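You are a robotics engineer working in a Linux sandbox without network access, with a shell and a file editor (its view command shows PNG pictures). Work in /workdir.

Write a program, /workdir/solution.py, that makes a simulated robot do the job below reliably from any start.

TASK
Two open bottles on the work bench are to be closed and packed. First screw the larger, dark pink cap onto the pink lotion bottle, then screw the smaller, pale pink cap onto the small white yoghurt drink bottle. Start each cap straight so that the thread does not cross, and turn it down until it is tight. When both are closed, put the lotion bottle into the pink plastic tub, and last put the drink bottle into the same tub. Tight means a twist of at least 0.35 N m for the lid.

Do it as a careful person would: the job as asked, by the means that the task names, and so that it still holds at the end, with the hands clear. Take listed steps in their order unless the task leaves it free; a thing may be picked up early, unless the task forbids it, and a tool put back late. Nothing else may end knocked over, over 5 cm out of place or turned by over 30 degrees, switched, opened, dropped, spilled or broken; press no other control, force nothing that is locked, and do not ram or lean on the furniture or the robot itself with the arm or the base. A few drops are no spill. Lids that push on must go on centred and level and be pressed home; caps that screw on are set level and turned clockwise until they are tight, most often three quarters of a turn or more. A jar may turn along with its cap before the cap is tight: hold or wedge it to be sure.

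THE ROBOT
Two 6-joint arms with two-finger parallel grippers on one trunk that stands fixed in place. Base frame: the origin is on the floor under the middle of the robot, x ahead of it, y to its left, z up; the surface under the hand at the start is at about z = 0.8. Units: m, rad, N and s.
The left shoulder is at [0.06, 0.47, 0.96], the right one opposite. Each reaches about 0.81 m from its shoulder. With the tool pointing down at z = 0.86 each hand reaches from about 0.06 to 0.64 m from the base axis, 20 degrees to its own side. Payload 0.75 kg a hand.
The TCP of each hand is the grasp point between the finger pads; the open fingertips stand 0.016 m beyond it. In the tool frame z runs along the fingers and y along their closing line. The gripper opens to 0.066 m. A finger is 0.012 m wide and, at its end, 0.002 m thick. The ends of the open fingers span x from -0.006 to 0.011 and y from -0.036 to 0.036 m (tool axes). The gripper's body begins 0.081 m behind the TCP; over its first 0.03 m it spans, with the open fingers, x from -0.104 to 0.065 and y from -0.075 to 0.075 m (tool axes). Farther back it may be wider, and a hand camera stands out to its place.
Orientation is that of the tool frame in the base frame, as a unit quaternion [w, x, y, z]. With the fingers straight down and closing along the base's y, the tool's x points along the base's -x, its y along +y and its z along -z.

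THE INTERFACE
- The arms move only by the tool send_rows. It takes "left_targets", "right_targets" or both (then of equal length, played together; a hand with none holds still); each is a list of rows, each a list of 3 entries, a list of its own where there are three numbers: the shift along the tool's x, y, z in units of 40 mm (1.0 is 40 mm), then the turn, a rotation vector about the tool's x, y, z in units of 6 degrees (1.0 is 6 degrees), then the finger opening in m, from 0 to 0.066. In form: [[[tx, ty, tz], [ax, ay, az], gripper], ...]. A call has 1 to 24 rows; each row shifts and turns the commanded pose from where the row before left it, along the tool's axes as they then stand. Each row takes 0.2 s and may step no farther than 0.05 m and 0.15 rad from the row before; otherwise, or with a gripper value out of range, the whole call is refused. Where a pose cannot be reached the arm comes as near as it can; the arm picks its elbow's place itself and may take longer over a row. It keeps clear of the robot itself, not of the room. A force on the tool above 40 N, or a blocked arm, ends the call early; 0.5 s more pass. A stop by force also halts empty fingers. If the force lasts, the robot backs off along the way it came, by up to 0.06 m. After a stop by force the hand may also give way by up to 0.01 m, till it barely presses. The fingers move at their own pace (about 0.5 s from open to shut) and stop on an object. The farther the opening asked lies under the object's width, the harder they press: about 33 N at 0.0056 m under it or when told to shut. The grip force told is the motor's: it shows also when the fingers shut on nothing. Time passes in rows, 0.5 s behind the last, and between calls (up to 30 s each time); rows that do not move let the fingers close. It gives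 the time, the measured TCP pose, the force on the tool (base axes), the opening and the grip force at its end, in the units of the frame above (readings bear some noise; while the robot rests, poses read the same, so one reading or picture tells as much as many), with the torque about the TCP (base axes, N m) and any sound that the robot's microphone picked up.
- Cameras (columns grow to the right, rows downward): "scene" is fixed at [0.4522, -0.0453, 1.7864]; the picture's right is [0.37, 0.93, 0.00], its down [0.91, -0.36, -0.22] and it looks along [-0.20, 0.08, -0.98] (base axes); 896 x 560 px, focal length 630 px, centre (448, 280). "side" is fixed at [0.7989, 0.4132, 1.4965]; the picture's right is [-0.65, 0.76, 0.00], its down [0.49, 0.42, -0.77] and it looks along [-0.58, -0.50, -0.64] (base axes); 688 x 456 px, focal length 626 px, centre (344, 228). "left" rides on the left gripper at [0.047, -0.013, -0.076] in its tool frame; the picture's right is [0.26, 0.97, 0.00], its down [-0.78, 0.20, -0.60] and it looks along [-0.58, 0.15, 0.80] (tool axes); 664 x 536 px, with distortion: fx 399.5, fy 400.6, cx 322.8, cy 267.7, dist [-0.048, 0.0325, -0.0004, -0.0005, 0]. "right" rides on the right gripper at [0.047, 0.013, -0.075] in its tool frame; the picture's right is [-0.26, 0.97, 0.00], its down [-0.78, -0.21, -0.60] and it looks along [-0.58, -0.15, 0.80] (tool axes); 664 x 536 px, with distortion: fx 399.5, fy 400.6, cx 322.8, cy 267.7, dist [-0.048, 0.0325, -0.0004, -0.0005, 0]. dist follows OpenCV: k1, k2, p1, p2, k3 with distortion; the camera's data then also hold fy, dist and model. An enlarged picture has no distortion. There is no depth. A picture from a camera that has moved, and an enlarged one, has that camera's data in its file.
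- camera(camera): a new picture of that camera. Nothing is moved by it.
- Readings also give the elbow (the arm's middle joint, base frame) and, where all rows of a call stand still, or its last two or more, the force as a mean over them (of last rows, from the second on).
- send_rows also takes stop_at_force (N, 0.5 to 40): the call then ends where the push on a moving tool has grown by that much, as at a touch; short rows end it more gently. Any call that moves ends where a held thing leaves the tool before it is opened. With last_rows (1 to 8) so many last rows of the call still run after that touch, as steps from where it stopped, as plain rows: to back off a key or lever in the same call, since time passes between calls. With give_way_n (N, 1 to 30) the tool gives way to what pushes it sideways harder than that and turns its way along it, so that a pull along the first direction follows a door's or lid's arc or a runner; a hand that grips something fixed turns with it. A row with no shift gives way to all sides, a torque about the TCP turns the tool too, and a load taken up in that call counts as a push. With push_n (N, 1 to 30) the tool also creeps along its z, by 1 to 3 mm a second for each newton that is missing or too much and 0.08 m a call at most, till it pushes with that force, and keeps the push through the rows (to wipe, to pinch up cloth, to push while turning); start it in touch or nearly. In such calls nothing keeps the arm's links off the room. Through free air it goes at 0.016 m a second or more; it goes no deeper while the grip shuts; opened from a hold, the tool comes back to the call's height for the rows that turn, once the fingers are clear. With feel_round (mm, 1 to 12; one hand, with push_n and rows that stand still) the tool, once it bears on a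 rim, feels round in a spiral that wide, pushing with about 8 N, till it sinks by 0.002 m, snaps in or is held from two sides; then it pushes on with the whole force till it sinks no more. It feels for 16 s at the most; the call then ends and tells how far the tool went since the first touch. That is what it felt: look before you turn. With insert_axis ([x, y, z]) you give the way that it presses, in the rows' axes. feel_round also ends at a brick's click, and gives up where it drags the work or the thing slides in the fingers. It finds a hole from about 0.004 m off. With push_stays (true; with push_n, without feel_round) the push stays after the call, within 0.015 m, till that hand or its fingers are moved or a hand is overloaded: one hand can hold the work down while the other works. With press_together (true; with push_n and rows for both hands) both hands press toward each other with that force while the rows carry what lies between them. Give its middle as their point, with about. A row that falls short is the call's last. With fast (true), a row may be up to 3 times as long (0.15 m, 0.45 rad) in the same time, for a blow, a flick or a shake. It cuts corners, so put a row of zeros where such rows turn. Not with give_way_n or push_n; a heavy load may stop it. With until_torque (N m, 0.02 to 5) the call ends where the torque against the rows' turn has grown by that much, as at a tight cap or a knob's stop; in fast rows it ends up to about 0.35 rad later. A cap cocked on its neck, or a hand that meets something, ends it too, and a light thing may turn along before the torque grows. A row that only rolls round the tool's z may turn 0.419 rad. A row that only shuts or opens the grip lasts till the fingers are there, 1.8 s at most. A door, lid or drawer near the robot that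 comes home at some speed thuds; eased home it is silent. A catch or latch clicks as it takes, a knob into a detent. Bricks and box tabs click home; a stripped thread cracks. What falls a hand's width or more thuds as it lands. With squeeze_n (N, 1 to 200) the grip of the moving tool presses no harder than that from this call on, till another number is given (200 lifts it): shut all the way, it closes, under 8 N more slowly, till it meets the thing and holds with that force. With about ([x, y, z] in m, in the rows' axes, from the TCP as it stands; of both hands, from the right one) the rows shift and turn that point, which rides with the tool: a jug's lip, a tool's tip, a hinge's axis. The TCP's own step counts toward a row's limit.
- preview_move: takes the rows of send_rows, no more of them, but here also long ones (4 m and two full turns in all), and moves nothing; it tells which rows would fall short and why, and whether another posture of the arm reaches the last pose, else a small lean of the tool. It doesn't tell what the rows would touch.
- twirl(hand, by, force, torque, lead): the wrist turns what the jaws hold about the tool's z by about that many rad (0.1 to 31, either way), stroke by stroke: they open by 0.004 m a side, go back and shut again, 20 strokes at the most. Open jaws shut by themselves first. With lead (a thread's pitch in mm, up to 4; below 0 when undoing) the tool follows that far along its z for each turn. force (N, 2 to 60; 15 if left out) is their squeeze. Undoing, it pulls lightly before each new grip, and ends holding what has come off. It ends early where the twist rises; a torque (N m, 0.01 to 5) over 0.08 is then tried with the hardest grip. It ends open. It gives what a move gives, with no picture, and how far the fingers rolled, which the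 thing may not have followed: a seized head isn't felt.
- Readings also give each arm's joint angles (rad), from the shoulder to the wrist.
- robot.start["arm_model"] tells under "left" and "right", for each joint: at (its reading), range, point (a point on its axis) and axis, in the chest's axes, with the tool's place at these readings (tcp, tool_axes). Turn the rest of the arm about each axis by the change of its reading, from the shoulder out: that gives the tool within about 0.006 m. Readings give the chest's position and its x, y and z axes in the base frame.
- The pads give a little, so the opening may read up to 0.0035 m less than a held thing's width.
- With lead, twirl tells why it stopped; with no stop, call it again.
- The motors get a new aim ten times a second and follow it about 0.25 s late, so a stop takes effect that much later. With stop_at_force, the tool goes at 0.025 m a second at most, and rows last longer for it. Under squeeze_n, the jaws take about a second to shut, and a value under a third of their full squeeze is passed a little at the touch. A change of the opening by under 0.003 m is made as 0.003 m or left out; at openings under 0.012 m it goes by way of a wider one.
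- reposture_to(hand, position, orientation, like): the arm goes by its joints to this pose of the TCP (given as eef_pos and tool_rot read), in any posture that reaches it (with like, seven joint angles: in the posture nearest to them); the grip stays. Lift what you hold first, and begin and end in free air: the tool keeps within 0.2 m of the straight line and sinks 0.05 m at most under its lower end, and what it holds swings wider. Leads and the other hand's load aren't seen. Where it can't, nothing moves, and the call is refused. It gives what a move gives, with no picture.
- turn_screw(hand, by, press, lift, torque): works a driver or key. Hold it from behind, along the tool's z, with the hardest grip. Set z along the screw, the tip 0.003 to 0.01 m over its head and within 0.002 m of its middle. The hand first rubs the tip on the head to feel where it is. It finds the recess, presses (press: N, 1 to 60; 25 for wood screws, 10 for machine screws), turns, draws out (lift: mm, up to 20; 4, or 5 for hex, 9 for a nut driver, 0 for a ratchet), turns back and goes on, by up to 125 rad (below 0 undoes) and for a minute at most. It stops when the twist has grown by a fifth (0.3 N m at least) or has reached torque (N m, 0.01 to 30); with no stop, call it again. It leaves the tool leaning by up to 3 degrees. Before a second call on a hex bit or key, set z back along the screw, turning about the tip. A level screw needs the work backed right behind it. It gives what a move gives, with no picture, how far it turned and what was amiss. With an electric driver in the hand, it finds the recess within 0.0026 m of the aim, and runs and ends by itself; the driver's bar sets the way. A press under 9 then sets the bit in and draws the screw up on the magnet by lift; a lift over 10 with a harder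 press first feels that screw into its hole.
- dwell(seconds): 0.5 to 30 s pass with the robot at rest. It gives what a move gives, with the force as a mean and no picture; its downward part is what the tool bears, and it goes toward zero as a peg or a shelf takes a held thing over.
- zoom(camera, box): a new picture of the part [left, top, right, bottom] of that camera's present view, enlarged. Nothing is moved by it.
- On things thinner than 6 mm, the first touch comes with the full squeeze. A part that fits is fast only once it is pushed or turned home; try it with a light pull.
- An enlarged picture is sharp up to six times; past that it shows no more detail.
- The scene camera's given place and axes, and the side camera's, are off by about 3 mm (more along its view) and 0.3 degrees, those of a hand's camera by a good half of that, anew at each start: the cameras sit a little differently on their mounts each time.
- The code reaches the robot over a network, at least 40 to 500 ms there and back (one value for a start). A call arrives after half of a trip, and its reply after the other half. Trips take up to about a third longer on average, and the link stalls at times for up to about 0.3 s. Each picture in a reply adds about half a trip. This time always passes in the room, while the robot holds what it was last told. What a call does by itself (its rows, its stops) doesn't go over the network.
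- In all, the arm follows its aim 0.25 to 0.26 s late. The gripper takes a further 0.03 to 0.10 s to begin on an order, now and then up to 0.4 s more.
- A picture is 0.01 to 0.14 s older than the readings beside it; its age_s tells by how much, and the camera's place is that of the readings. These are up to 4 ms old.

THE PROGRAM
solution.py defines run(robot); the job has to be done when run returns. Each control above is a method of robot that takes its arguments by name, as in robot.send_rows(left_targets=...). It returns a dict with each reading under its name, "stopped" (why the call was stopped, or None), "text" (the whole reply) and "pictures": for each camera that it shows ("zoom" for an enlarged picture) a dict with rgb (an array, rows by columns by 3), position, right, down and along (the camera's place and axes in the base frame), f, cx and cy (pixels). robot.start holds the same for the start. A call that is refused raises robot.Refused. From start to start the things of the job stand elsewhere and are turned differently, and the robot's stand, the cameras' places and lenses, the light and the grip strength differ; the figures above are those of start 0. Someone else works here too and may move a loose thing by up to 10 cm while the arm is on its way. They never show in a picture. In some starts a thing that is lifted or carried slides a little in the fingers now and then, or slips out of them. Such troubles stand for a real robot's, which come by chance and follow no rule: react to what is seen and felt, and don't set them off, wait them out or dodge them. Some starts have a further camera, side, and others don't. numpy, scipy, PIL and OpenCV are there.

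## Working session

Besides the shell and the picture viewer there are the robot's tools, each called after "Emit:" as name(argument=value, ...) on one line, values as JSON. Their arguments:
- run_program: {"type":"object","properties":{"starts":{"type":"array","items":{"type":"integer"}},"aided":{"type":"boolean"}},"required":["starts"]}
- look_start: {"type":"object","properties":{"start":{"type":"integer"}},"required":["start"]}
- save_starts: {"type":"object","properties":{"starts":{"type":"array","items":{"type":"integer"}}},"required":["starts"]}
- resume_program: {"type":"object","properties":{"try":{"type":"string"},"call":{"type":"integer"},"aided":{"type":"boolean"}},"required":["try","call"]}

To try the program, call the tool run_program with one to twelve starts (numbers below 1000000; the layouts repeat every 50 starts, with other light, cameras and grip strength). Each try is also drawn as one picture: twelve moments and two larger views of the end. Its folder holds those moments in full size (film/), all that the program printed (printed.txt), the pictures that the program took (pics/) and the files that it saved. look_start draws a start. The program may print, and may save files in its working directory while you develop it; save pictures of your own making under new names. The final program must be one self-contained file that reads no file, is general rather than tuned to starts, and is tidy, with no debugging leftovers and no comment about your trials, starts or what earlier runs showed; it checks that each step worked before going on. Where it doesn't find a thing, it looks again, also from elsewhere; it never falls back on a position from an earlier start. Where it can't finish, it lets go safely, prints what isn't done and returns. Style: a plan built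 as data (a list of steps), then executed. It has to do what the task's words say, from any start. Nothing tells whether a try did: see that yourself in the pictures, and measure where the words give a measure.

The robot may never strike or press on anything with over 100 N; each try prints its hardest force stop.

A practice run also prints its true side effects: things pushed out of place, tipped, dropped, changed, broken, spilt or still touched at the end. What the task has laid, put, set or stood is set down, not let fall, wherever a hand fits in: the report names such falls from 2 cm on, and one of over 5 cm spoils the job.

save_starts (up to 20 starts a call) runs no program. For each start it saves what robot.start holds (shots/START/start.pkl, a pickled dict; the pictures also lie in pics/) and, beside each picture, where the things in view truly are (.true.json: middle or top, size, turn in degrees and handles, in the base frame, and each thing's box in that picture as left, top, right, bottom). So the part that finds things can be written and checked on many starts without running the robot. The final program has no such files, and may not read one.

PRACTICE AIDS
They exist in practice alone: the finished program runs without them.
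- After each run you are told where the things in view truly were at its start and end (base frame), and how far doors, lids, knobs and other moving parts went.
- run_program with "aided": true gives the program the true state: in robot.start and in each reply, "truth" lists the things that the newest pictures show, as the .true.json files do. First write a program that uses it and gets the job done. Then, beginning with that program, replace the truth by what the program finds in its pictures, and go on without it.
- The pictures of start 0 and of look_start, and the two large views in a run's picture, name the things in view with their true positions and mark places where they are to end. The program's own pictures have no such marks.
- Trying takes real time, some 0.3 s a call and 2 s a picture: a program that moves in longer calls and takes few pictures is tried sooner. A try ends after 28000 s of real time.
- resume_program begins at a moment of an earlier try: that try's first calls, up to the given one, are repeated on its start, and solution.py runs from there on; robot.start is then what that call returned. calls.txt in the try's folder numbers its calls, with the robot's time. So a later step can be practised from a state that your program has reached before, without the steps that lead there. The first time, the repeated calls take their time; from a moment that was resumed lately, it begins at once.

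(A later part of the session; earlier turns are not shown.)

```bash
cd /workdir && cat src/50_arm.py src/60_world.py
```

```text
# ---------------------------------------------------------------- an arm

ROW_SHIFT, ROW_TURN, ROW_TIME, ROWS_A_CALL = 0.04, np.radians(6), 0.2, 24


def pose_read(reply, hand):
    w, x, y, z = reply[hand + "_tool_rot"]
    return frame(reply[hand + "_eef_pos"], Rotation.from_quat([x, y, z, w]).as_matrix())


def row(shift=(0, 0, 0), turn=(0, 0, 0), opening=FULL_OPENING):
    return [np.round(np.divide(shift, ROW_SHIFT), 6).tolist(), np.round(np.divide(turn, ROW_TURN), 6).tolist(),
            float(opening)]


def eased(length):
    """Shares of a way, row by row, that is so many full rows long, with a gentle start and end."""
    count = int(np.ceil(length)) + (2 if length > 1 else 0)
    paces = np.minimum(np.minimum(np.arange(count) + 1, count - np.arange(count)), 2)
    return np.cumsum(paces) / paces.sum() if count > 1 else np.ones(1)


def off_by(pose, goal):
    """The miss of a pose, where 1 is about as near as the arm comes."""
    miss = step_between(pose, goal)
    return max(np.linalg.norm(miss[:2]) / 0.0007, abs(miss[2]) / 0.0018, np.linalg.norm(miss[3:]) / 0.01)


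class Arm:
    """One arm: its readings, and where its tool and camera truly are."""

    def __init__(self, estimate, hand, start):
        self.hand, self.estimate = hand, estimate
        self.joints = Joints(estimate, hand)
        self.tool = Body(estimate, hand + " tool", Hand(hand, FULL_OPENING), self.joints, frame(), TOOL_SLACK)
        self.tool.play = TOOL_SLACK / 4
        mount = inverse(pose_read(start, hand)) @ camera_pose(start["pictures"][hand])
        self.camera = Body(estimate, hand, None, self.tool, mount, HAND_CAMERA_ERROR)
        self.opening, self.load, self.calibrations = FULL_OPENING, None, 0
        self.take_readings(start)
        self.aim = self.joints.read

    def take_readings(self, reply):
        self.width = reply[self.hand + "_width"]
        self.force = np.array(reply[self.hand + "_force"])
        self.moment = np.array(reply[self.hand + "_moment"])
        self.tool.shape = Hand(self.hand, self.width)
        self.take_pose(pose_read(reply, self.hand), np.delete(reply[self.hand + "_joint angles"], 2))

    def take_pose(self, pose, joints):
        """Adopt a pose as read. The farther the arm has gone, the less is known of its slack."""
        weights = np.repeat((20, 2), 3)
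        motions = joint_motions(self.hand, joints, pose[:3, 3]) * weights[:, None]
        miss = step_between(links(self.hand, joints)[0], pose) * weights
        joints = joints + np.linalg.solve(motions.T @ motions + np.eye(6), motions.T @ miss)
        kept = np.exp(-np.linalg.norm((joints - self.joints.read) * (1, 1, 1, 0.5, 0.5, 0.3)) / 0.8)
        self.joints.read = joints
        self.tool.place = moved(frame(), kept * step_between(frame(), self.tool.place))
        self.estimate.fade(self.tool, kept, (1 - kept**2) * TOOL_SLACK)

    def pose(self):
        return self.tool.pose()

    def angles(self):
        return self.joints.read + self.joints.offsets

    def angles_for(self, pose, like=None):
        """True joint angles for a true pose, or None if the arm cannot take it."""
        angles = joints_for(self.hand, pose @ inverse(self.tool.place), self.angles() if like is None else like)
        return angles if angles is not None and within_limits(angles - self.joints.offsets) else None

    def pose_at(self, angles):
        return links(self.hand, angles)[0] @ self.tool.place

    def sinking(self, angles):
        """The turn of the shoulder that lowers the tool, for each metre."""
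        return -SHOULDER / joint_motions(self.hand, angles, self.pose_at(angles)[:3, 3])[2, 1]

    def bones(self, angles):
        """Shoulder, elbow and wrist, after the foot of the arm's base."""
        pivots = links(self.hand, angles)[1]
        return np.array([pivots[0] - 0.13 * UP, *pivots[1:4]])

    def softness(self, joints):
        """How far the command must lead each joint against gravity, and against friction."""
        tool, pivots, _ = links(self.hand, joints)
        wrist, tip = (np.linalg.norm((point - pivots[0])[:2]) for point in (pivots[3], tool[:3, 3]))
        shoulder = 0.035 * wrist + 0.02 * tip - 0.003
        return (np.array([0, -shoulder, -0.007, 0, -0.025 * (tip - wrist), 0]),
                np.array([0.0025, 0.005 + 0.45 * shoulder, 0.0075, 0.003, 0.004, 0.003]))

    def rows(self, path):
        """The rows that lead through a list of true joint angles, with the lead that the soft joints need."""
        joints = np.array([self.angles(), *path]) - self.joints.offsets
        lead, aims = self.aim - joints[0] - self.softness(joints[0])[0], [self.aim]
        for i in range(1, len(joints)):
            gravity, friction = self.softness(joints[i])
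            way = joints[min(i + 2, len(joints) - 1)] - joints[i - 1]
            sense = np.sign(way) * (np.abs(way) > 0.0006)
            lead = np.where(sense, sense * np.maximum(friction, sense * lead * (np.abs(way) < 0.02)), lead)
            aims.append(joints[i] + gravity + lead)
        return self.rows_through(aims), aims[-1]

    def rows_through(self, aims, turn=0.135):
        rows = []
        for before, after in zip(aims, aims[1:]):
            size = step_between(links(self.hand, before)[0], links(self.hand, after)[0]).reshape(2, 3)
            parts = int((np.linalg.norm(size, axis=1) / (0.045, turn)).max()) + 1
            poses = [links(self.hand, aim)[0] for aim in np.linspace(before, after, parts + 1)]
            steps = [inverse(a) @ b for a, b in zip(poses, poses[1:])]
            rows += [row(step[:3, 3], turn_of(step[:3, :3]), self.opening) for step in steps]
        return rows

    def note_move(self, before, aim):
        """After a free move, each joint that has gone the way it was led sits at its friction's limit."""
        gravity, friction = self.softness(self.joints.read)
        lead, gone = aim - self.joints.read - gravity, self.joints.read - before
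        self.aim = np.where(gone * np.sign(lead) > 0.004, self.joints.read + gravity + np.sign(lead) * friction, aim)


# ---------------------------------------------------------------- seeing the bench

SHAPES = {"tub": TUB, "lotion bottle": LOTION, "drink bottle": DRINK, "large cap": BIG_CAP, "small cap": SMALL_CAP}
SEARCHED = np.array([(0.2, -0.4), (0.76, 0.4)])


class Bench:
    """The robot, the things of the job, and the looking for them."""

    def __init__(self, robot):
        self.robot, self.estimate = robot, Estimate()
        self.arms = {hand: Arm(self.estimate, hand, robot.start) for hand in SIDE}
        self.things = {name: Body(self.estimate, name, shape) for name, shape in SHAPES.items()}
        self.fixed = {name: picture for name, picture in robot.start["pictures"].items() if name not in SIDE}
        self.cameras = {name: Body(self.estimate, name, None, None, camera_pose(picture), FIXED_CAMERA_ERROR)
                        for name, picture in self.fixed.items()}
        self.cameras.update({hand: arm.camera for hand, arm in self.arms.items()})
        self.surveyed, self.tight = False, set()
        self.wood = dict.fromkeys(self.cameras, np.array([205, 180, 145], np.float32))
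        for name, picture in robot.start["pictures"].items():
            self.view_of(name, picture)

    def known(self, *left_out):
        return [thing for thing in self.things.values() if thing.placed() and thing not in left_out]

    def parts(self, thing):
        """A thing and what is on it."""
        return [thing] + [other for other in self.known() if other.parent is thing]

    def view_of(self, name, picture):
        """A view with the robot's own parts marked in it."""
        own = self.arms.get(name)
        view = View(picture, self.cameras[name], self.wood[name])
        self.wood[name] = view.wood
        if own and own.load is None and own.width > 0.05 and own.calibrations < 3:
            self.calibrate(own, view)
        for arm in self.arms.values():
            parts = arm.tool.shape.parts
            for part in parts[:2 * len(FINGER_BLOCKS)] if arm is own else parts:
                view.cover(outward(arm.pose(), part), 0.0007 if arm is own else 0.003)
            bones = arm.bones(arm.angles())
            ball = LINK_RADIUS * unit(np.array(list(itertools.product((-1, 0, 1), repeat=3))))
            for start, end in () if arm is own else zip(bones, bones[1:]):
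                view.cover((np.linspace(start, end, 12)[:, None] + ball).reshape(-1, 3), 0.005)
        return view

    def calibrate(self, arm, view):
        """Learn how the hand's camera sits from where it shows the open fingers."""
        covariance = self.estimate.relative(arm.tool, arm.camera)[1]
        match = refine(view, arm.tool.shape, arm.pose(), [], arm.pose(), covariance, 5 if arm.calibrations else 16)
        if match.fit > 0.6:
            self.estimate.correct(arm.tool, arm.camera, match.pose, match.covariance)
            arm.calibrations += 1
            view.pose = arm.camera.pose()
        return match

    def take_in(self, view, thing, match):
        if match.good:
            self.estimate.correct(thing, view.camera, match.pose, match.covariance)
            view.pose = view.camera.pose()
        return match

    def follow(self, view, thing):
        """Find a thing near where it is thought to be."""
        covariance = self.estimate.relative(thing, view.camera)[1]
        return self.take_in(view, thing, match_near(view, thing.shape, thing.pose(), covariance, self.known(thing)))

    def follow_all(self, view):
        """Find all known things in a view, the plainest first; gives a match for each."""
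        shares = {thing: Outline(view, thing.shape, thing.pose(), self.known(thing), most=60).share
                  for thing in self.known()}
        order = sorted((thing for thing in shares if shares[thing] > 0.1), key=lambda thing: -shares[thing])
        matches = {thing: self.follow(view, thing) for thing in order}
        for i, thing in enumerate(order):
            if not matches[thing].good and any(matches[later].good for later in order[i:]):
                matches[thing] = self.follow(view, thing)
        return matches

    def search(self, view, thing):
        """Look for a thing all over the bench; it stays unknown if the view does not show it."""
        shape, others = thing.shape, self.known(thing)
        tile, pitch = (0.14, 0.009) if shape is TUB else (0.07, 0.003)
        within = np.arange(-tile / 2, tile / 2, pitch)
        steps = np.array([(x, y, 0, 0, 0, 0) for x in within for y in within])
        candidates = []
        for x, y in itertools.product(*(np.arange(low + tile / 2, high, tile) for low, high in SEARCHED.T)):
            middle = np.array([x, y, BENCH + shape.height / 2])
            if not view.holds(view.project(middle + steps[:, :3])).any():
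                continue
            blur = int(np.clip(round(pitch * view.focal[0] / np.linalg.norm(middle - view.eye)), 1, 10))
            for heading in np.arange(0, np.pi, np.pi / 20 if shape is TUB else np.pi):
                pose = frame((x, y, BENCH), about_z(heading))
                scores = promise(view, shape, pose, others, steps, blur)
                candidates.append((scores.max(), moved(pose, steps[scores.argmax()]), blur))
        matches = []
        for _, pose, blur in sorted(candidates, key=lambda candidate: -candidate[0])[:5]:
            thing.settle(None, pose, ON_BENCH)
            covariance = self.estimate.relative(thing, view.camera)[1]
            matches.append((refine(view, shape, pose, others, pose, covariance, 1.5 * blur + 2), pose))
        matches = [(match, pose) for match, pose in matches if match.good and match.outline.share > 0.4]
        match, pose = max(matches, key=lambda m: m[0].fit * m[0].paint, default=(None, None))
        thing.settle(None, pose, ON_BENCH)
        return match and self.take_in(view, thing, match)
```

```bash
cd /workdir && cat src/70_motion.py src/80_plan.py
```

```text
    # ------------------------------------------------------------ looking

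    def look(self, arm):
        """Take a picture with a hand's camera and find the known things in it."""
        return self.follow_all(self.view_of(arm.hand, self.robot.camera(camera=arm.hand)["pictures"][arm.hand]))

    def sight(self, arm, *needed):
        """Look with a hand's camera, and make sure of the things that are needed."""
        view = self.view_of(arm.hand, self.robot.camera(camera=arm.hand)["pictures"][arm.hand])
        matches = self.follow_all(view)
        for thing in needed:
            if not any(matches[part].good for part in self.parts(thing) if part in matches):
                self.doubt(thing, 4)
                if not [part for part in self.parts(thing) if self.follow(view, part).good]:
                    raise Trouble(f"the {thing.name} is not where it was")

    def doubt(self, thing, scale=1.0):
        """Allow for a thing having been nudged on the bench, or having slid in the fingers or on its neck."""
        self.estimate.fade(thing, 1.0, scale**2 * thing.play)

    def zoom(self, name, points):
        """A view from a fixed camera that is enlarged round some points; None if it does not show them."""
        whole = View(self.fixed[name], self.cameras[name], self.wood[name])
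        pixels = whole.project(points)
        low, high = np.maximum(pixels.min(0), 0), np.minimum(pixels.max(0), whole.size)
        if np.any(high - low < 12):
            return None
        return self.view_of(name, self.robot.zoom(camera=name, box=[int(v) for v in (*low, *high)])["pictures"]["zoom"])

    # ------------------------------------------------------------ room to move

    def clearance(self, arm, angles, ignored=(), hand=None):
        """The least distance of an arm with its load, at these joint angles, from the stand and the things."""
        hand, pose = hand or arm.tool.shape, arm.pose_at(angles)
        points, radii = self.bulk(arm, angles, hand)
        least = np.hypot(np.maximum(points[:, 0] - STAND_FRONT, 0), np.maximum(points[:, 2] - radii - STAND_TOP, 0)).min()
        for thing in self.known(*ignored, *self.riding(arm)):
            local = inward(thing.pose(), points)
            near = np.hypot(local[:, 0], local[:, 1]) < thing.shape.radius + 0.08
            least = (thing.shape.distance(local[near]) - radii[near]).min(initial=least)
            if thing.shape is TUB and least < 0.02:
                least = min(least, hand.distance(inward(pose, outward(thing.pose(), TUB_RIM))).min())
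        return least

    def freedom(self, arm, angles):
        """The same, but also from the bench and the other arm."""
        points, radii = self.bulk(arm, angles, arm.tool.shape)
        other = self.other(arm)
        local = inward(other.pose(), points)
        near = np.linalg.norm(local + 0.1 * UP, axis=1) < 0.22
        start, end = other.bones(other.angles())[2:]
        along = np.clip((points - start) @ (end - start) / FOREARM**2, 0, 1)[:, None]
        return min((other.tool.shape.distance(local[near]) - radii[near]).min(initial=self.clearance(arm, angles)),
                   (np.linalg.norm(points - start - along * (end - start), axis=1) - radii).min() - LINK_RADIUS,
                   (points[:, 2] - radii).min() - BENCH)

    def bulk(self, arm, angles, hand):
        """Points of the hand, its load and the forearm, and the radius round each."""
        pose = arm.pose_at(angles)
        points = np.vstack([outward(pose, hand.hull())]
                           + [outward(pose @ inverse(arm.pose()) @ thing.pose(), thing.shape.hull())
                              for thing in self.riding(arm)])
        return (np.vstack([points, np.linspace(*arm.bones(angles)[2:], 16)]),
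                np.r_[np.zeros(len(points)), np.full(16, LINK_RADIUS)])

    def riding(self, arm):
        return [thing for thing in self.known() if self.carrier(thing) is arm]

    def other(self, arm):
        return next(other for other in self.arms.values() if other is not arm)

    def carrier(self, thing):
        """The arm that a thing rides on, if any."""
        while thing.parent is not None and thing in self.things.values():
            thing = thing.parent
        return next((arm for arm in self.arms.values() if arm.tool is thing), None)

    # ------------------------------------------------------------ moving

    def take(self, reply, moving):
        """Take in the readings after a move, and see to it that nothing has left the fingers."""
        for arm in self.arms.values():
            arm.take_readings(reply)
        stopped = reply["stopped"] or ("out of reach" if "out of reach" in reply["text"] else None)
        if stopped:
            moving.aim = moving.joints.read
        for arm in self.arms.values():
            if arm.load and arm.width < EMPTY:
                lost, arm.load = arm.load, None
                if lost.parent is arm.tool:
                    lost.settle(None, None, ON_BENCH)
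                raise Trouble(f"the {lost.name} has slipped out of the {arm.hand} hand")
        return stopped

    def send(self, arm, rows, **options):
        for first in range(0, len(rows), ROWS_A_CALL):
            targets = {arm.hand + "_targets": rows[first:first + ROWS_A_CALL]}
            if stopped := self.take(self.robot.send_rows(**targets, **options), arm):
                return stopped
        return None

    def drive(self, arm, path, **options):
        """Move through a list of true joint angles; tells why the arm stopped, if it did."""
        before, (rows, aim) = arm.joints.read, arm.rows(path)
        stopped = self.send(arm, rows, **options)
        if not stopped:
            arm.note_move(before, aim)
        return stopped

    def reposture(self, arm, angles):
        """Move by the joints, as is needed where the wrist straightens on the way."""
        joints = angles - arm.joints.offsets
        aim = joints + arm.softness(joints)[0]
        pose = links(arm.hand, aim)[0]
        x, y, z, w = Rotation.from_matrix(pose[:3, :3]).as_quat()
        reply = self.robot.reposture_to(hand=arm.hand, position=pose[:3, 3].tolist(), orientation=[w, x, y, z],
                                        like=np.insert(aim, 2, 0).tolist())
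        arm.aim = aim
        return self.take(reply, arm)

    def set_fingers(self, arm, opening, **options):
        arm.opening = float(np.clip(opening, 0, FULL_OPENING))
        return self.send(arm, [row(opening=arm.opening)], **options)

    def command(self, arm, aim, turn=0.135, **options):
        """Give the joints a new aim, as it is, with at most that much turn a row."""
        rows, arm.aim = arm.rows_through([arm.aim, aim], turn), aim
        return self.send(arm, rows, **options)

    def roll(self, arm, angle, pace, sink=0.0, **options):
        """Turn the hand about its own axis, clockwise as seen from behind, while it sinks by so much."""
        step = -SIDE[arm.hand] * angle * ROLL + sink * arm.sinking(arm.angles())
        return self.command(arm, arm.aim + step, pace, **options)

    def rest(self, arm, sinking=0.0):
        """Take back the command's lead, so that the soft joints do not creep on, or only downward."""
        gravity, friction = arm.softness(arm.joints.read)
        return self.command(arm, arm.joints.read + gravity + sinking * friction * SHOULDER)

    def straight_path(self, arm, goal, speed, like=None):
        """True joint angles, row by row, that take the tool straight to a pose; None if out of reach."""
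        angles = arm.angles() if like is None else like
        start = arm.pose_at(angles)
        step, path = step_between(start, goal), []
        for share in eased(max(np.linalg.norm(step[:3]), 0.25 * np.linalg.norm(step[3:])) / (speed * ROW_TIME)):
            angles = arm.angles_for(moved(start, share * step), angles)
            if angles is None:
                return None
            path.append(angles)
        return path

    def slide(self, arm, goal, speed=0.08, **options):
        """Move the tool straight to a pose."""
        path = self.straight_path(arm, goal, speed)
        if path is None:
            raise Trouble(f"the {arm.hand} arm does not reach that far")
        return self.drive(arm, path, **options)

    def reach(self, arm, goal, speed=0.08, leeway=1.0):
        """Move straight to a pose, and make up for what the soft joints leave undone."""
        for _ in range(5):
            if self.slide(arm, goal, speed):
                raise Trouble(f"the {arm.hand} arm was stopped on its way")
            if off_by(arm.pose(), goal) < leeway:
                break

    def leg(self, arm, start, end):
        """True joint angles, row by row, evenly from one posture to another."""
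        sweep = joint_motions(arm.hand, (start + end) / 2, arm.pose_at(start)[:3, 3]) @ (end - start)
        length = max(np.linalg.norm(sweep * np.repeat((1, 0.3), 3)) / 0.03, np.abs(end - start).sum() / 0.22)
        return [start + share * (end - start) for share in eased(length)] if length > 0.01 else []

    def route(self, arm, goal):
        """Legs that lead through free air to the goal angles, over things where need be."""
        start, lift = arm.angles(), np.array([0, -1, 0, 0, 1, 0])
        lifts = sorted(itertools.product((0, 0.1, 0.2, 0.35, 0.5), repeat=2), key=sum)
        detours = [[start + first * lift, *between, goal + last * lift]
                   for between in ([], [PARKED]) for first, last in lifts]
        ends = [(arm.pose_at(angles)[:3, 3], self.freedom(arm, angles) - 0.002) for angles in (start, goal)]

        def free(angles, margin):
            place = arm.pose_at(angles)[:3, 3]
            return self.freedom(arm, angles) > min(margin, *(room + 0.25 * np.linalg.norm(place - end)
                                                               for end, room in ends))

        for margin, vias in itertools.product((0.04, 0.025, 0.012), detours):
            corners = [start, *np.clip(vias, JOINT_LOW, JOINT_HIGH), goal]
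            legs = [self.leg(arm, a, b) for a, b in zip(corners, corners[1:])]
            if all(free(angles, margin) for leg in legs for angles in leg):
                return [leg for leg in legs if leg]
        raise Trouble(f"no free way for the {arm.hand} arm")

    def fly(self, arm, pose):
        """Go through free air to a pose."""
        angles = arm.angles_for(pose, PARKED)
        if angles is None:
            raise Trouble(f"the {arm.hand} arm does not reach that far")
        self.travel(arm, angles)

    def travel(self, arm, goal):
        """Go through free air to the goal angles."""
        for _ in range(4):
            for leg in self.route(arm, goal):
                wrist = np.array([arm.angles(), *leg])[:, 4] - arm.joints.offsets[4]
                straightens = wrist.min() < 0.15 and wrist.max() > -0.15
                if self.reposture(arm, leg[-1]) if straightens else self.drive(arm, leg):
                    break
            if np.abs(step_between(arm.pose(), arm.pose_at(goal)) * np.repeat((1, 0.15), 3)).max() < 0.018:
                return
        raise Trouble(f"the {arm.hand} arm does not get where it should")

    def come_to(self, arm, goal, needed, leeway=1.0):
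        """Go to a pose that is worked out anew after each look, till a look bears it out."""
        for _ in range(4):
            self.reach(arm, goal(), leeway=leeway)
            self.sight(arm, *needed)
            if off_by(arm.pose(), goal()) < 1.5 * leeway:
                return
        if off_by(arm.pose(), goal()) > 3 * leeway:
            raise Trouble(f"the {arm.hand} hand does not come near enough to its place")


    def raised(self, arm, pose, height):
        """The pose from which the shoulder alone brings the hand down by a height to this pose."""
        angles = arm.angles_for(pose)
        if angles is None:
            raise Trouble(f"the {arm.hand} arm does not reach that far")
        return arm.pose_at(angles - height * arm.sinking(angles))

    def lower(self, arm, goal, short):
        """Line the fingertips up with a goal by the wrist and sink by the shoulder till they are `short` of it.

        The waist and the elbow stay at rest, so that their friction cannot spoil the aim.
        """
        angles, tip = arm.angles(), outward(arm.pose(), UP * FINGERTIP)
        motions, step = joint_motions(arm.hand, angles, tip)[:3], np.zeros(6)
        step[[1, 3, 4]] = np.linalg.solve(motions[:, [1, 3, 4]], outward(goal, UP * FINGERTIP) - tip)
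        step[1] = max(step[1] + short / motions[2, 1], 0)
        if self.drive(arm, [angles + share * step for share in eased(np.linalg.norm(motions @ step) / 0.003)]):
            raise Trouble(f"the {arm.hand} arm was stopped on its way")
# ---------------------------------------------------------------- where the hands can work

@dataclass(frozen=True)
class Closure:
    """A bottle with its cap, and the hand that turns the cap. Heights count from the bottle's foot."""
    bottle: str
    cap: str
    capper: str
    waist: float        # where the other hand holds the bottle
    start: float        # the cap's lower edge when it rests on the start of the thread
    home: float         # the cap's lower edge when it is screwed home
    fingers: float      # the fingertips' height while they turn the cap
    spare: float        # the fingertips' height over the bench as they take the cap

    @property
    def holder(self):
        return "right" if self.capper == "left" else "left"


LOTION_CLOSURE = Closure("lotion bottle", "large cap", "left", waist=0.066, start=0.1045, home=0.1, fingers=0.103, spare=0.005)
DRINK_CLOSURE = Closure("drink bottle", "small cap", "right", waist=0.063, start=0.0993, home=0.097, fingers=0.092, spare=0.0015)
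CLOSURES = (LOTION_CLOSURE, DRINK_CLOSURE)

FULL_REACH = 0.597
ROOM = 0.008
PAD = np.array([0.003, 0.0, 0.011])
HOLDING_LEAN, HOLDING_PAD = np.radians(83), np.array([0.0, 0.0, 0.007])
HOLDING_APPROACH = ((0.058, 0.035), (0.045, 0.0), (0.0, 0.0))
WORK_SPOTS = [np.array([x, y, BENCH]) for x in np.arange(0.27, 0.46, 0.02) for y in np.arange(-0.22, 0.21, 0.02)]
TUB_SPOTS = [np.array([end * x, y, TUB.floor])
             for end in (1, -1) for x in (0.014, 0.021, 0.028, 0.035, 0.042) for y in (0, -0.008, 0.008)]


@contextmanager
def supposing(thing, place):
    """Let a thing stand elsewhere for a thought's length."""
    before, thing.parent, thing.place = (thing.parent, thing.place), None, place
    try:
        yield
    finally:
        thing.parent, thing.place = before


def bearing(hand, pose):
    x, y, _ = pose[:3, 3] - shoulder_of(hand)
    return np.arctan2(y, x)


def grip_on(pose, height, axes, pad):
    """The tool's pose that puts a point of the hand at a height on the axis of a thing."""
    axes = turned(np.cross(UP, pose[:3, 2])) @ axes
    return frame(outward(pose, UP * height) - axes @ pad, axes)


def backed(pose, back, up=0.0):
    return moved(pose, UP * up - pose[:3, 2] * back)


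def cap_grip(arm, pose, height, roll, off_axis=0.0):
    """Fingers straight down, with their tips at a height on a thing."""
    return grip_on(pose, height, pointing(bearing(arm.hand, pose), 0, roll), np.array([off_axis, 0, FINGERTIP]))


def side_grip(pose, height, heading):
    return grip_on(pose, height, pointing(heading, HOLDING_LEAN), HOLDING_PAD)


def top_of(bench, closure):
    """Where a bottle is carried: the height and the width of its cap, or else of its neck."""
    bottle, cap = bench.things[closure.bottle], bench.things[closure.cap]
    if cap.parent is bottle:
        return closure.home + 0.63 * cap.shape.height, 2 * cap.shape.radius
    return bottle.shape.height - 0.004, 2 * bottle.shape.profile[-1, 0]


def top_grip(bench, closure, pose, heading, lean):
    return grip_on(pose, top_of(bench, closure)[0], pointing(heading, lean), PAD)


def room_at(bench, arm, poses, opening, ignored):
    """The least clearance at some poses; below zero if the arm cannot take one of them well."""
    postures = [arm.angles_for(pose, PARKED) if wrist_reach(arm.hand, pose) < FULL_REACH else None for pose in poses]
    if any(angles is None or abs(angles[4] - arm.joints.offsets[4]) < 0.2 for angles in postures):
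        return -1.0
    hand = Hand(arm.hand, opening)
    return min(bench.clearance(arm, angles, ignored, hand) for angles in postures)


def roomiest(choices, room_of, ample=0.02):
    """The first choice with ample room, or else the roomiest that has enough, or else None."""
    best, most = None, ROOM
    for choice in choices:
        room = room_of(choice)
        if room > most:
            best, most = choice, room
        if room > ample:
            break
    return best


def fanned(step, widest):
    """Angles to both sides, the smallest first."""
    return [0.0] + [sign * angle for angle in np.arange(step, widest + step / 2, step) for sign in (1, -1)]


def taking_roll(bench, closure):
    """The hand's roll for taking the cap off the bench."""
    arm, cap = bench.arms[closure.capper], bench.things[closure.cap]
    return roomiest(fanned(0.2, 2.6), lambda roll: room_at(
        bench, arm, [cap_grip(arm, cap.pose(), closure.spare + up, roll) for up in (0, 0.03, 0.06)],
        2 * cap.shape.radius + 0.018, [cap]))


def holding_heading(bench, closure):
    """The heading from which the other hand comes to hold the bottle."""
    arm, pose = bench.arms[closure.holder], bench.things[closure.bottle].pose()
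    return roomiest([bearing(arm.hand, pose) + angle for angle in fanned(0.15, 0.9)], lambda heading: room_at(
        bench, arm, [backed(side_grip(pose, closure.waist, heading), *way) for way in HOLDING_APPROACH],
        FULL_OPENING, bench.parts(bench.things[closure.bottle])))


def workable(bench, closure):
    """Whether both hands have the room and the reach to close the bottle where it stands."""
    arm, bottle, cap = bench.arms[closure.capper], bench.things[closure.bottle], bench.things[closure.cap]
    poses = [cap_grip(arm, bottle.pose(), bottle.shape.height + 0.045, 0.0)]
    poses += [cap_grip(arm, bottle.pose(), closure.fingers, roll) for roll in np.linspace(-2.4, 2.4, 7)]
    with supposing(cap, None):
        if room_at(bench, arm, poses, 0.052, [bottle]) < ROOM or holding_heading(bench, closure) is None:
            return False
    return cap.parent is not None or taking_roll(bench, closure) is not None


def lifting_heading(bench, closure, arm, lean):
    """The heading from which a leaning hand takes the bottle by its top."""
    pose, opening = bench.things[closure.bottle].pose(), top_of(bench, closure)[1] + 0.018
    return roomiest([bearing(arm.hand, pose) + angle for angle in fanned(0.25, 1.0)], lambda heading: room_at(
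        bench, arm, [backed(top_grip(bench, closure, pose, heading, lean), *way) for way in ((0, 0), (0, 0.02), (0.05, 0.02))],
        opening, bench.parts(bench.things[closure.bottle])))


@dataclass
class Shift:
    """How a bottle is carried just over the bench to another spot."""
    closure: Closure
    arm: Arm
    lean: float
    heading: float
    spot: np.ndarray


def way_to(bench, closure, spot):
    """A shift of a bottle straight to a spot, or None if there is no room for one."""
    bottle = bench.things[closure.bottle]
    parts, start = bench.parts(bottle), bottle.pose()[:3, 3]
    places = [frame(point) for point in np.linspace(start, spot, int(np.linalg.norm(spot - start) / 0.02) + 2)]
    hull = np.vstack([outward(place, bottle.shape.hull()) for place in places[1:]])
    if any(thing.shape.distance(inward(thing.pose(), hull)).min() < 1.5 * ROOM for thing in bench.known(*parts)):
        return None
    for lean, arm in itertools.product(np.radians((15, 25, 35, 45)), bench.arms.values()):
        heading = lifting_heading(bench, closure, arm, lean)
        if heading is not None and room_at(bench, arm, [backed(top_grip(bench, closure, place, heading, lean), 0, 0.008)
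                                                        for place in places], 0.05, parts) > ROOM:
            return Shift(closure, arm, lean, heading, spot)
    return None


def helpful_shift(bench, closures, suits):
    """The shortest shift of one of these bottles after which the bench suits, or None."""
    for closure in closures:
        bottle = bench.things[closure.bottle]
        for spot in sorted(WORK_SPOTS, key=lambda spot: np.linalg.norm(spot - bottle.pose()[:3, 3])):
            with supposing(bottle, frame(spot)):
                if not suits():
                    continue
                safely = all(with_offset(bottle, spot + offset, suits) for offset in on_circle(0.008, 0, CIRCLE[::40]))
            shift = safely and way_to(bench, closure, spot)
            if shift:
                return shift
    return None


def with_offset(bottle, spot, suits):
    with supposing(bottle, frame(spot)):
        return suits()


@dataclass
class Stowing:
    """How a bottle goes into the tub: to which spot in it, and how far over the floor it is let go."""
    cost: float
    arm: Arm
    spot: np.ndarray
    heading: float
    lean: float
    gap: float


def least_lean(hand, point, heading):
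    """How far the hand must lean toward a heading for its pads to reach a point; 90 degrees if no lean will do."""
    leans = np.linspace(0, np.pi / 2, 91)
    wrists = point - (HAND_LENGTH + PAD[2]) * on_circle(np.sin(leans), -np.cos(leans), heading)
    return leans[np.linalg.norm(wrists - shoulder_of(hand), axis=1) < FULL_REACH - 0.002].min(initial=np.pi / 2)


def stowing_at(bench, closure, spot, taken):
    """The gentlest way to stand a bottle on a spot in the tub, beside the bottles on the spots taken.

    Far out, the hand has to lean so much that the rim keeps it from bringing the bottle quite down.
    """
    tub, (height, width) = bench.things["tub"].pose(), top_of(bench, closure)
    place, stands = frame(outward(tub, spot)), bench.things[closure.bottle].pose()
    ways = []
    for arm in bench.arms.values():
        hull = Hand(arm.hand, width + 0.007).hull()
        hull = hull[hull[:, 2] > -0.1]
        fetching = least_lean(arm.hand, outward(stands, UP * (height + 0.02)), bearing(arm.hand, stands))
        for angle in fanned(0.1, 0.8):
            heading = bearing(arm.hand, place) + angle
            needed = least_lean(arm.hand, outward(place, UP * (height + 0.01)), heading)
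            for lean in {needed, max(needed, fetching)}:
                if lean < 1.05:
                    points = inward(tub, outward(grip_on(place, height, pointing(heading, lean), PAD), hull))
                    gap, wide_gap = (headroom_lacking(points, taken, margin) for margin in (0.004, 0.011))
                    cost = (gap + 0.3 * (wide_gap - gap) + 0.001 * abs(angle) + 0.1 * abs(spot[1])
                            + 0.004 * (lean < fetching))
                    ways.append(Stowing(cost, arm, spot, heading, lean, gap))
    return min(ways, key=lambda way: way.cost, default=None)


def headroom_lacking(points, taken, margin):
    """How far points in the tub's frame must rise to keep a margin from its rim and the bottles in it."""
    beside = [(np.abs(TUB.beside(points * (1, 1, 0) + UP * TUB.height) + TUB.wall / 2) - TUB.wall / 2, TUB.height)]
    beside += [(np.linalg.norm((points - spot)[:, :2], axis=1) - BIG_CAP.radius, 0.125) for spot in taken]
    return max((top + np.sqrt(margin**2 - np.maximum(side[side < margin], 0) ** 2) - points[side < margin, 2]).max(initial=0)
               for side, top in beside)


def best_stowing(bench, closures, taken):
    """The gentlest way for the first of some bottles, with a thought for those that follow."""
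    ways = [stowing_at(bench, closures[0], spot, taken) for spot in TUB_SPOTS
            if all(np.linalg.norm((spot - other)[:2]) > 0.055 for other in taken)]
    best = None
    for way in sorted(filter(None, ways), key=lambda way: way.cost):
        if closures[1:] and (best is None or way.cost < best.cost):
            following = best_stowing(bench, closures[1:], [*taken, way.spot])
            way.cost = np.hypot(way.cost, following.cost if following else 1.0)
        if best is None or way.cost < best.cost:
            best = way
    return best


def carrying(arm, place, axes):
    """The tool's pose, with about these axes, that gives its load a place and the axis of that place."""
    held = arm.load.place
    axes = turned(np.cross(axes @ held[:3, 2], place[:3, 2])) @ axes
    axes = turned(np.cross(axes @ held[:3, 2], place[:3, 2])) @ axes
    return frame(place[:3, 3] - axes @ held[:3, 3], axes)


def held_over(arm, foot, heading):
    """The tool's pose that holds a bottle by its top with the foot at a point, as upright as the reach allows."""
    lean = np.arccos(np.clip(-arm.load.place[2, 2], -1, 1))
    for tilt in np.arange(0, 0.8, 0.005):
        pose = carrying(arm, frame(foot, about_z(heading) @ about_y(-tilt)), pointing(heading, lean + tilt))
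        if wrist_reach(arm.hand, pose) < FULL_REACH:
            return pose
    raise Trouble(f"the {arm.hand} arm does not reach that far")
```

```bash
cd /workdir && cat src/90_steps.py
```

```text
# ---------------------------------------------------------------- taking and letting go

def cast(bench, closure):
    """The arm that turns, the arm that holds, the bottle and the cap."""
    return (bench.arms[closure.capper], bench.arms[closure.holder],
            bench.things[closure.bottle], bench.things[closure.cap])


def shut_on(bench, arm, thing, width):
    bench.rest(arm)
    bench.set_fingers(arm, 0.0)
    if not width - 0.006 < arm.width < width + 0.001:
        raise Trouble(f"the {arm.hand} hand has missed the {thing.name}")
    arm.load = thing


def grip(bench, arm, thing, height, width):
    """Shut the fingers on a thing at a height of it; from then on it rides with the hand."""
    shut_on(bench, arm, thing, width)
    place = inverse(arm.pose()) @ thing.pose()
    axis, between = unit(place[:3, 2] * (1, 0, 1)), outward(place, UP * height) * (1, 0, 1)
    play = lever(-axis * height) @ IN_FINGERS @ lever(-axis * height).T
    thing.settle(arm.tool, frame(between - axis * height, turned(np.cross(place[:3, 2], axis)) @ place[:3, :3]), play, play)


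def let_go(bench, arm, opening, level=BENCH):
    """Open the fingers; what rode with the hand then stands on that level."""
    bench.rest(arm)
    thing, arm.load = arm.load, None
    bench.set_fingers(arm, opening)
    if thing and thing.parent is arm.tool:
        thing.settle(None, frame((*thing.pose()[:2, 3], level)), SET_DOWN)


def survey(bench):
    """With both arms out of the way, find all things that are not in a hand."""
    for arm in bench.arms.values():
        bench.travel(arm, PARKED)
    view = bench.zoom("scene", np.array(list(itertools.product((0.22, 0.7), (-0.3, 0.3), (0.8, 0.9)))))
    for thing in bench.known():
        bench.doubt(thing)
    matches = bench.follow_all(view)
    for thing in bench.things.values():
        if thing.parent is None and not (thing in matches and matches[thing].good):
            bench.search(view, thing)
    for thing in bench.things.values():
        if not thing.placed():
            raise Trouble(f"the {thing.name} is not to be seen")
    bench.surveyed = True


def look_over(bench, arm, thing, heading):
    """Look at a thing from above and behind, which also tells where the hand truly is."""
    point = thing.pose()[:3, 3] * (1, 1, 0) + on_circle(-0.12, BENCH + 0.21, heading)
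    bench.fly(arm, frame(point, pointing(heading, max(0.3, least_lean(arm.hand, point, heading) + 0.1))))
    bench.doubt(thing)
    bench.sight(arm, thing)


def lift_bottle(bench, closure, arm, heading, lean):
    """Take a bottle by its top and lift it just off the bench."""
    bottle, (height, width) = bench.things[closure.bottle], top_of(bench, closure)

    def near(back, up):
        return lambda: backed(top_grip(bench, closure, bottle.pose(), heading, lean), back, up)

    look_over(bench, arm, bottle, heading)
    bench.set_fingers(arm, width + 0.018)
    bench.fly(arm, near(0.05, 0.02)())
    bench.sight(arm, bottle)
    bench.come_to(arm, near(0.015, 0.008), [bottle], leeway=2)
    bench.come_to(arm, near(0, 0), [bottle])
    grip(bench, arm, bottle, height, width)
    bench.reach(arm, moved(arm.pose(), UP * 0.008), leeway=2)
    bench.sight(arm, bottle)


def set_down(bench, arm, spot):
    """Lower the load upright onto a spot of the bench, let go and draw back."""
    thing = arm.load
    bench.slide(arm, carrying(arm, frame(spot - UP * 0.003), arm.pose()[:3, :3]), speed=0.02)
    let_go(bench, arm, arm.width + 0.018)
    bench.slide(arm, backed(arm.pose(), 0.05, 0.02))
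    bench.sight(arm, thing)


def shift_bottle(bench, shift):
    arm, bottle = shift.arm, bench.things[shift.closure.bottle]
    lift_bottle(bench, shift.closure, arm, shift.heading, shift.lean)
    axes = pointing(shift.heading, shift.lean)
    bench.reach(arm, carrying(arm, frame(shift.spot + UP * 0.008), axes), speed=0.04, leeway=4)
    bench.doubt(bottle)
    bench.sight(arm, bottle)
    set_down(bench, arm, shift.spot)
    bench.travel(arm, PARKED)


def arrange(bench, closure, suits):
    """Shift bottles, closed ones by choice, till the bench suits."""
    bottle = bench.things[closure.bottle]
    others = [other for other in CLOSURES if other is not closure and not packed(bench, other)]
    order = sorted([closure, *others], key=lambda each: not closed(bench, each))

    def apart():
        return all(np.linalg.norm(step_between(bottle.pose(), bench.things[other.bottle].pose())[:3]) > 0.2
                   for other in others)

    for _ in range(3):
        if suits():
            return
        shift = helpful_shift(bench, order, suits) or (not apart() and helpful_shift(bench, others, apart))
        if not shift:
            break
        shift_bottle(bench, shift)
    if not suits():
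        raise Trouble(f"there is no room to work on the {bottle.name}")


# ---------------------------------------------------------------- closing a bottle

FIRST_ROLL = -2.5
SNUG, ENOUGH, TIGHT = 0.2, 0.46, 0.56
PITCH, LEVEL = 0.004, np.radians(4)


def make_room(bench, closure):
    arrange(bench, closure, lambda: workable(bench, closure))


def alight(bench, arm, goal):
    """Come down the last two centimetres onto a pose with the fingers downward."""
    bench.slide(arm, bench.raised(arm, goal, 0.009), speed=0.03)
    bench.rest(arm, sinking=1.0)
    for short in (0.005, 0.003):
        bench.lower(arm, goal, short)


def take_cap(bench, closure):
    arm, _, _, cap = cast(bench, closure)
    make_room(bench, closure)
    roll, width = taking_roll(bench, closure), 2 * cap.shape.radius
    if roll is None:
        raise Trouble(f"there is no room to take the {cap.name}")

    def over(up):
        return cap_grip(arm, cap.pose(), closure.spare + up, roll, off_axis=0.001)

    bench.set_fingers(arm, width + 0.018)
    bench.fly(arm, over(0.15))
    bench.doubt(cap)
    bench.sight(arm, cap)
    bench.come_to(arm, lambda: over(0.025), [cap], leeway=2.5)
    alight(bench, arm, over(0))
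    bench.sight(arm, cap)
    bench.lower(arm, over(0), 0)
    grip(bench, arm, cap, cap.shape.height / 2, width)
    bench.slide(arm, moved(arm.pose(), UP * 0.05))
    bench.sight(arm, cap)


def hold_bottle(bench, closure):
    capper, arm, bottle, _ = cast(bench, closure)
    aside = frame((0.3, bottle.pose()[1, 3] + 0.2 * SIDE[capper.hand], BENCH + 0.1))
    if capper.load:
        bench.fly(capper, cap_grip(capper, aside, 0, 0))
    heading = holding_heading(bench, closure)
    if heading is None:
        raise Trouble(f"there is no room to hold the {bottle.name}")
    far, near, there = (lambda way=way: backed(side_grip(bottle.pose(), closure.waist, heading), *way)
                        for way in HOLDING_APPROACH)
    bench.set_fingers(arm, FULL_OPENING)
    look_over(bench, arm, bottle, heading)
    bench.fly(arm, far())
    bench.sight(arm, bottle)
    bench.come_to(arm, near, [bottle], leeway=2)
    bench.come_to(arm, there, [bottle])
    grip(bench, arm, bottle, closure.waist, 2 * bottle.shape.radius)
    bench.rest(arm, sinking=0.7)
    bench.sight(arm, bottle)


def cap_on_neck(bottle, cap):
    """How high on the bottle the cap's lower edge is, and how far the cap is out of level."""
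    place = inverse(bottle.pose()) @ cap.pose()
    return place[2, 3], tilt_of(place)


def inspect(bench, closure):
    """Look at the cap and the bottle from both hands, after touches that may have bent or shifted anything."""
    arm, holder, bottle, cap = cast(bench, closure)
    for body in (arm.tool, holder.tool, bottle, cap):
        bench.doubt(body)
    bench.sight(arm, cap)
    bench.sight(holder, bottle)


def set_cap(bench, closure):
    """Dab the cap onto the neck, a little to one side or another if need be, till it drops over the rim."""
    arm, _, bottle, cap = cast(bench, closure)
    rim = bottle.shape.height

    def at(height, aside=0.0):
        return carrying(arm, bottle.pose() @ frame(UP * height + aside), pointing(bearing(arm.hand, bottle.pose()), 0, FIRST_ROLL))

    def dropped():
        return cap_on_neck(bottle, cap)[0] < rim - 0.0018

    bench.fly(arm, at(rim + 0.04))
    bench.doubt(cap, 2)
    inspect(bench, closure)
    for dab in range(10):
        bench.reach(arm, at(rim + 0.02), leeway=2.5)
        inspect(bench, closure)
        aside = on_circle(0.0006 * (dab // 2), 0, 2.4 * dab)
        alight(bench, arm, at(rim, aside))
        for short in (-0.003, -0.0005, -0.0005):
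            if not dropped():
                bench.lower(arm, at(rim, aside), short)
        if dropped():
            bench.lower(arm, moved(arm.pose(), UP * (closure.start - cap_on_neck(bottle, cap)[0])), -0.002)
            inspect(bench, closure)
            if dropped():
                cap.settle(bottle, frame(UP * cap_on_neck(bottle, cap)[0]), ON_NECK, ON_NECK)
                return
    raise Trouble(f"the {cap.name} does not go onto the neck")


def regrip_cap(bench, closure, roll):
    """Take the cap on its neck squarely, with the hand at this roll."""
    arm, _, bottle, cap = cast(bench, closure)

    def there(up=0.0):
        return cap_grip(arm, bottle.pose(), closure.fingers + up, roll)

    bench.roll(arm, SIDE[arm.hand] * (arm.angles() - arm.angles_for(there()))[5], 0.4)
    bench.come_to(arm, lambda: there(0.02), [cap], leeway=2.5)
    alight(bench, arm, there())
    bench.lower(arm, there(), 0)
    shut_on(bench, arm, cap, 2 * cap.shape.radius)


def check_cap(bench, closure):
    """Let go of the cap and look at it; gives its height on the bottle and how far it is out of level."""
    arm, _, bottle, cap = cast(bench, closure)
    let_go(bench, arm, 2 * cap.shape.radius + 0.014)
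    bench.slide(arm, moved(arm.pose(), UP * 0.025))
    inspect(bench, closure)
    return cap_on_neck(bottle, cap)


def wind(bench, arm):
    """Turn the cap clockwise till it is tight, the fingers slip or the wrist's stroke is spent; gives the twist."""
    twists = [0.0]
    while SIDE[arm.hand] * arm.joints.read[5] > JOINT_LOW[5] + 0.3 and twists[-1] < TIGHT:
        if len(twists) > 12 and min(twists[-12:]) > SNUG:
            break
        angle = 0.05 if twists[-1] > SNUG else 0.24
        if bench.roll(arm, angle, 0.125, sink=PITCH * angle / (2 * np.pi)):
            raise Trouble(f"the {arm.hand} hand was stopped while turning")
        twists.append(arm.moment[2])
    return max(twists[-3:])


def take_off(bench, closure):
    """Undo a cap that sits crooked, and lift it off."""
    arm, _, bottle, cap = cast(bench, closure)
    regrip_cap(bench, closure, -FIRST_ROLL)
    bench.roll(arm, 2 * FIRST_ROLL, 0.125, sink=-PITCH)
    grip(bench, arm, cap, cap.shape.height / 2, 2 * cap.shape.radius)
    bench.slide(arm, moved(arm.pose(), UP * 0.03), speed=0.03)


def screw_down(bench, closure):
    arm, _, _, cap = cast(bench, closure)
    twist = 0.0
    for _ in range(6):
        height, tilt = check_cap(bench, closure)
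        down = height < closure.home + 0.0016
        if tilt > LEVEL or (twist > ENOUGH and not down):
            take_off(bench, closure)
            raise Trouble(f"the {cap.name} sat crooked")
        if twist > ENOUGH:
            cap.settle(cap.parent, frame(UP * closure.home), OUTLINE_ERROR, 0 * OUTLINE_ERROR)
            bench.tight.add(cap)
            return
        regrip_cap(bench, closure, FIRST_ROLL)
        bench.rest(arm, sinking=1.0)
        twist = wind(bench, arm)
    raise Trouble(f"the {cap.name} does not get tight")


def release_bottle(bench, closure):
    capper, arm, _, _ = cast(bench, closure)
    bench.slide(capper, moved(capper.pose(), UP * 0.02))
    bench.travel(capper, PARKED)
    let_go(bench, arm, FULL_OPENING)
    for back, up in ((0.045, 0.002), (0.013, 0.035)):
        bench.slide(arm, backed(arm.pose(), back, up))
    bench.travel(arm, PARKED)


# ---------------------------------------------------------------- packing a bottle

def planned_stowing(bench, closure):
    taken = [thing.place[:3, 3] for thing in bench.parts(bench.things["tub"])[1:]]
    way = best_stowing(bench, [each for each in CLOSURES if not packed(bench, each)], taken)
    if way is None:
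        raise Trouble(f"the {closure.bottle} cannot be brought into the tub")
    return way


def pack(bench, closure):
    bottle, tub = bench.things[closure.bottle], bench.things["tub"]
    way = planned_stowing(bench, closure)
    arm = way.arm
    arrange(bench, closure, lambda: lifting_heading(bench, closure, arm, way.lean) is not None)
    lift_bottle(bench, closure, arm, lifting_heading(bench, closure, arm, way.lean), way.lean)

    def at(height):
        return held_over(arm, outward(tub.pose(), way.spot + UP * height), way.heading)

    def sink(start, end):
        heights = start + (end - start) * eased((start - end) / 0.012)
        if bench.drive(arm, [arm.angles_for(at(height)) for height in heights]):
            raise Trouble(f"the {arm.hand} arm was stopped in the tub")

    entry, halfway = TUB.height + 0.025, way.gap + 0.05
    bench.fly(arm, at(entry))
    bench.doubt(bottle)
    bench.sight(arm, bottle)
    bench.reach(arm, at(entry), leeway=4)
    sink(entry, halfway)
    bench.doubt(bottle)
    bench.sight(arm, bottle)
    sink(halfway, way.gap + 0.012)
    bench.sight(arm, bottle)
    sink(way.gap + 0.012, way.gap - 0.002)
    let_go(bench, arm, arm.width + 0.009, BENCH + TUB.floor)
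    bottle.settle(tub, inverse(tub.pose()) @ bottle.pose(), SET_DOWN)
    bench.slide(arm, backed(arm.pose(), 0.05, 0.02), speed=0.05)
    bench.look(arm)
    bench.travel(arm, PARKED)


# ---------------------------------------------------------------- the job

def closed(bench, closure):
    return bench.things[closure.cap] in bench.tight


def packed(bench, closure):
    return bench.things[closure.bottle].parent is bench.things["tub"]


def cap_taken(bench, closure):
    return bench.things[closure.cap].parent is not None


def bottle_held(bench, closure):
    return closed(bench, closure) or bench.arms[closure.holder].load is bench.things[closure.bottle]


def cap_set(bench, closure):
    return bench.things[closure.cap].parent is bench.things[closure.bottle]


def bottle_free(bench, closure):
    return closed(bench, closure) and bench.arms[closure.holder].load is not bench.things[closure.bottle]


@dataclass(frozen=True)
class Step:
    text: str
    action: object
    done: object
    closure: Closure = None


def closing(closure):
    bottle, cap = closure.bottle, closure.cap
    return [Step(f"take the {cap}", take_cap, cap_taken, closure),
            Step(f"hold the {bottle}", hold_bottle, bottle_held, closure),
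            Step(f"set the {cap} level on the {bottle}", set_cap, cap_set, closure),
            Step(f"screw the {cap} tight", screw_down, closed, closure),
            Step(f"let go of the {bottle}", release_bottle, bottle_free, closure)]


PLAN = [Step("find the things", lambda bench, _: survey(bench), lambda bench, _: bench.surveyed),
        *closing(LOTION_CLOSURE),
        *closing(DRINK_CLOSURE),
        Step("put the lotion bottle into the tub", pack, packed, LOTION_CLOSURE),
        Step("put the drink bottle into the tub", pack, packed, DRINK_CLOSURE)]
```

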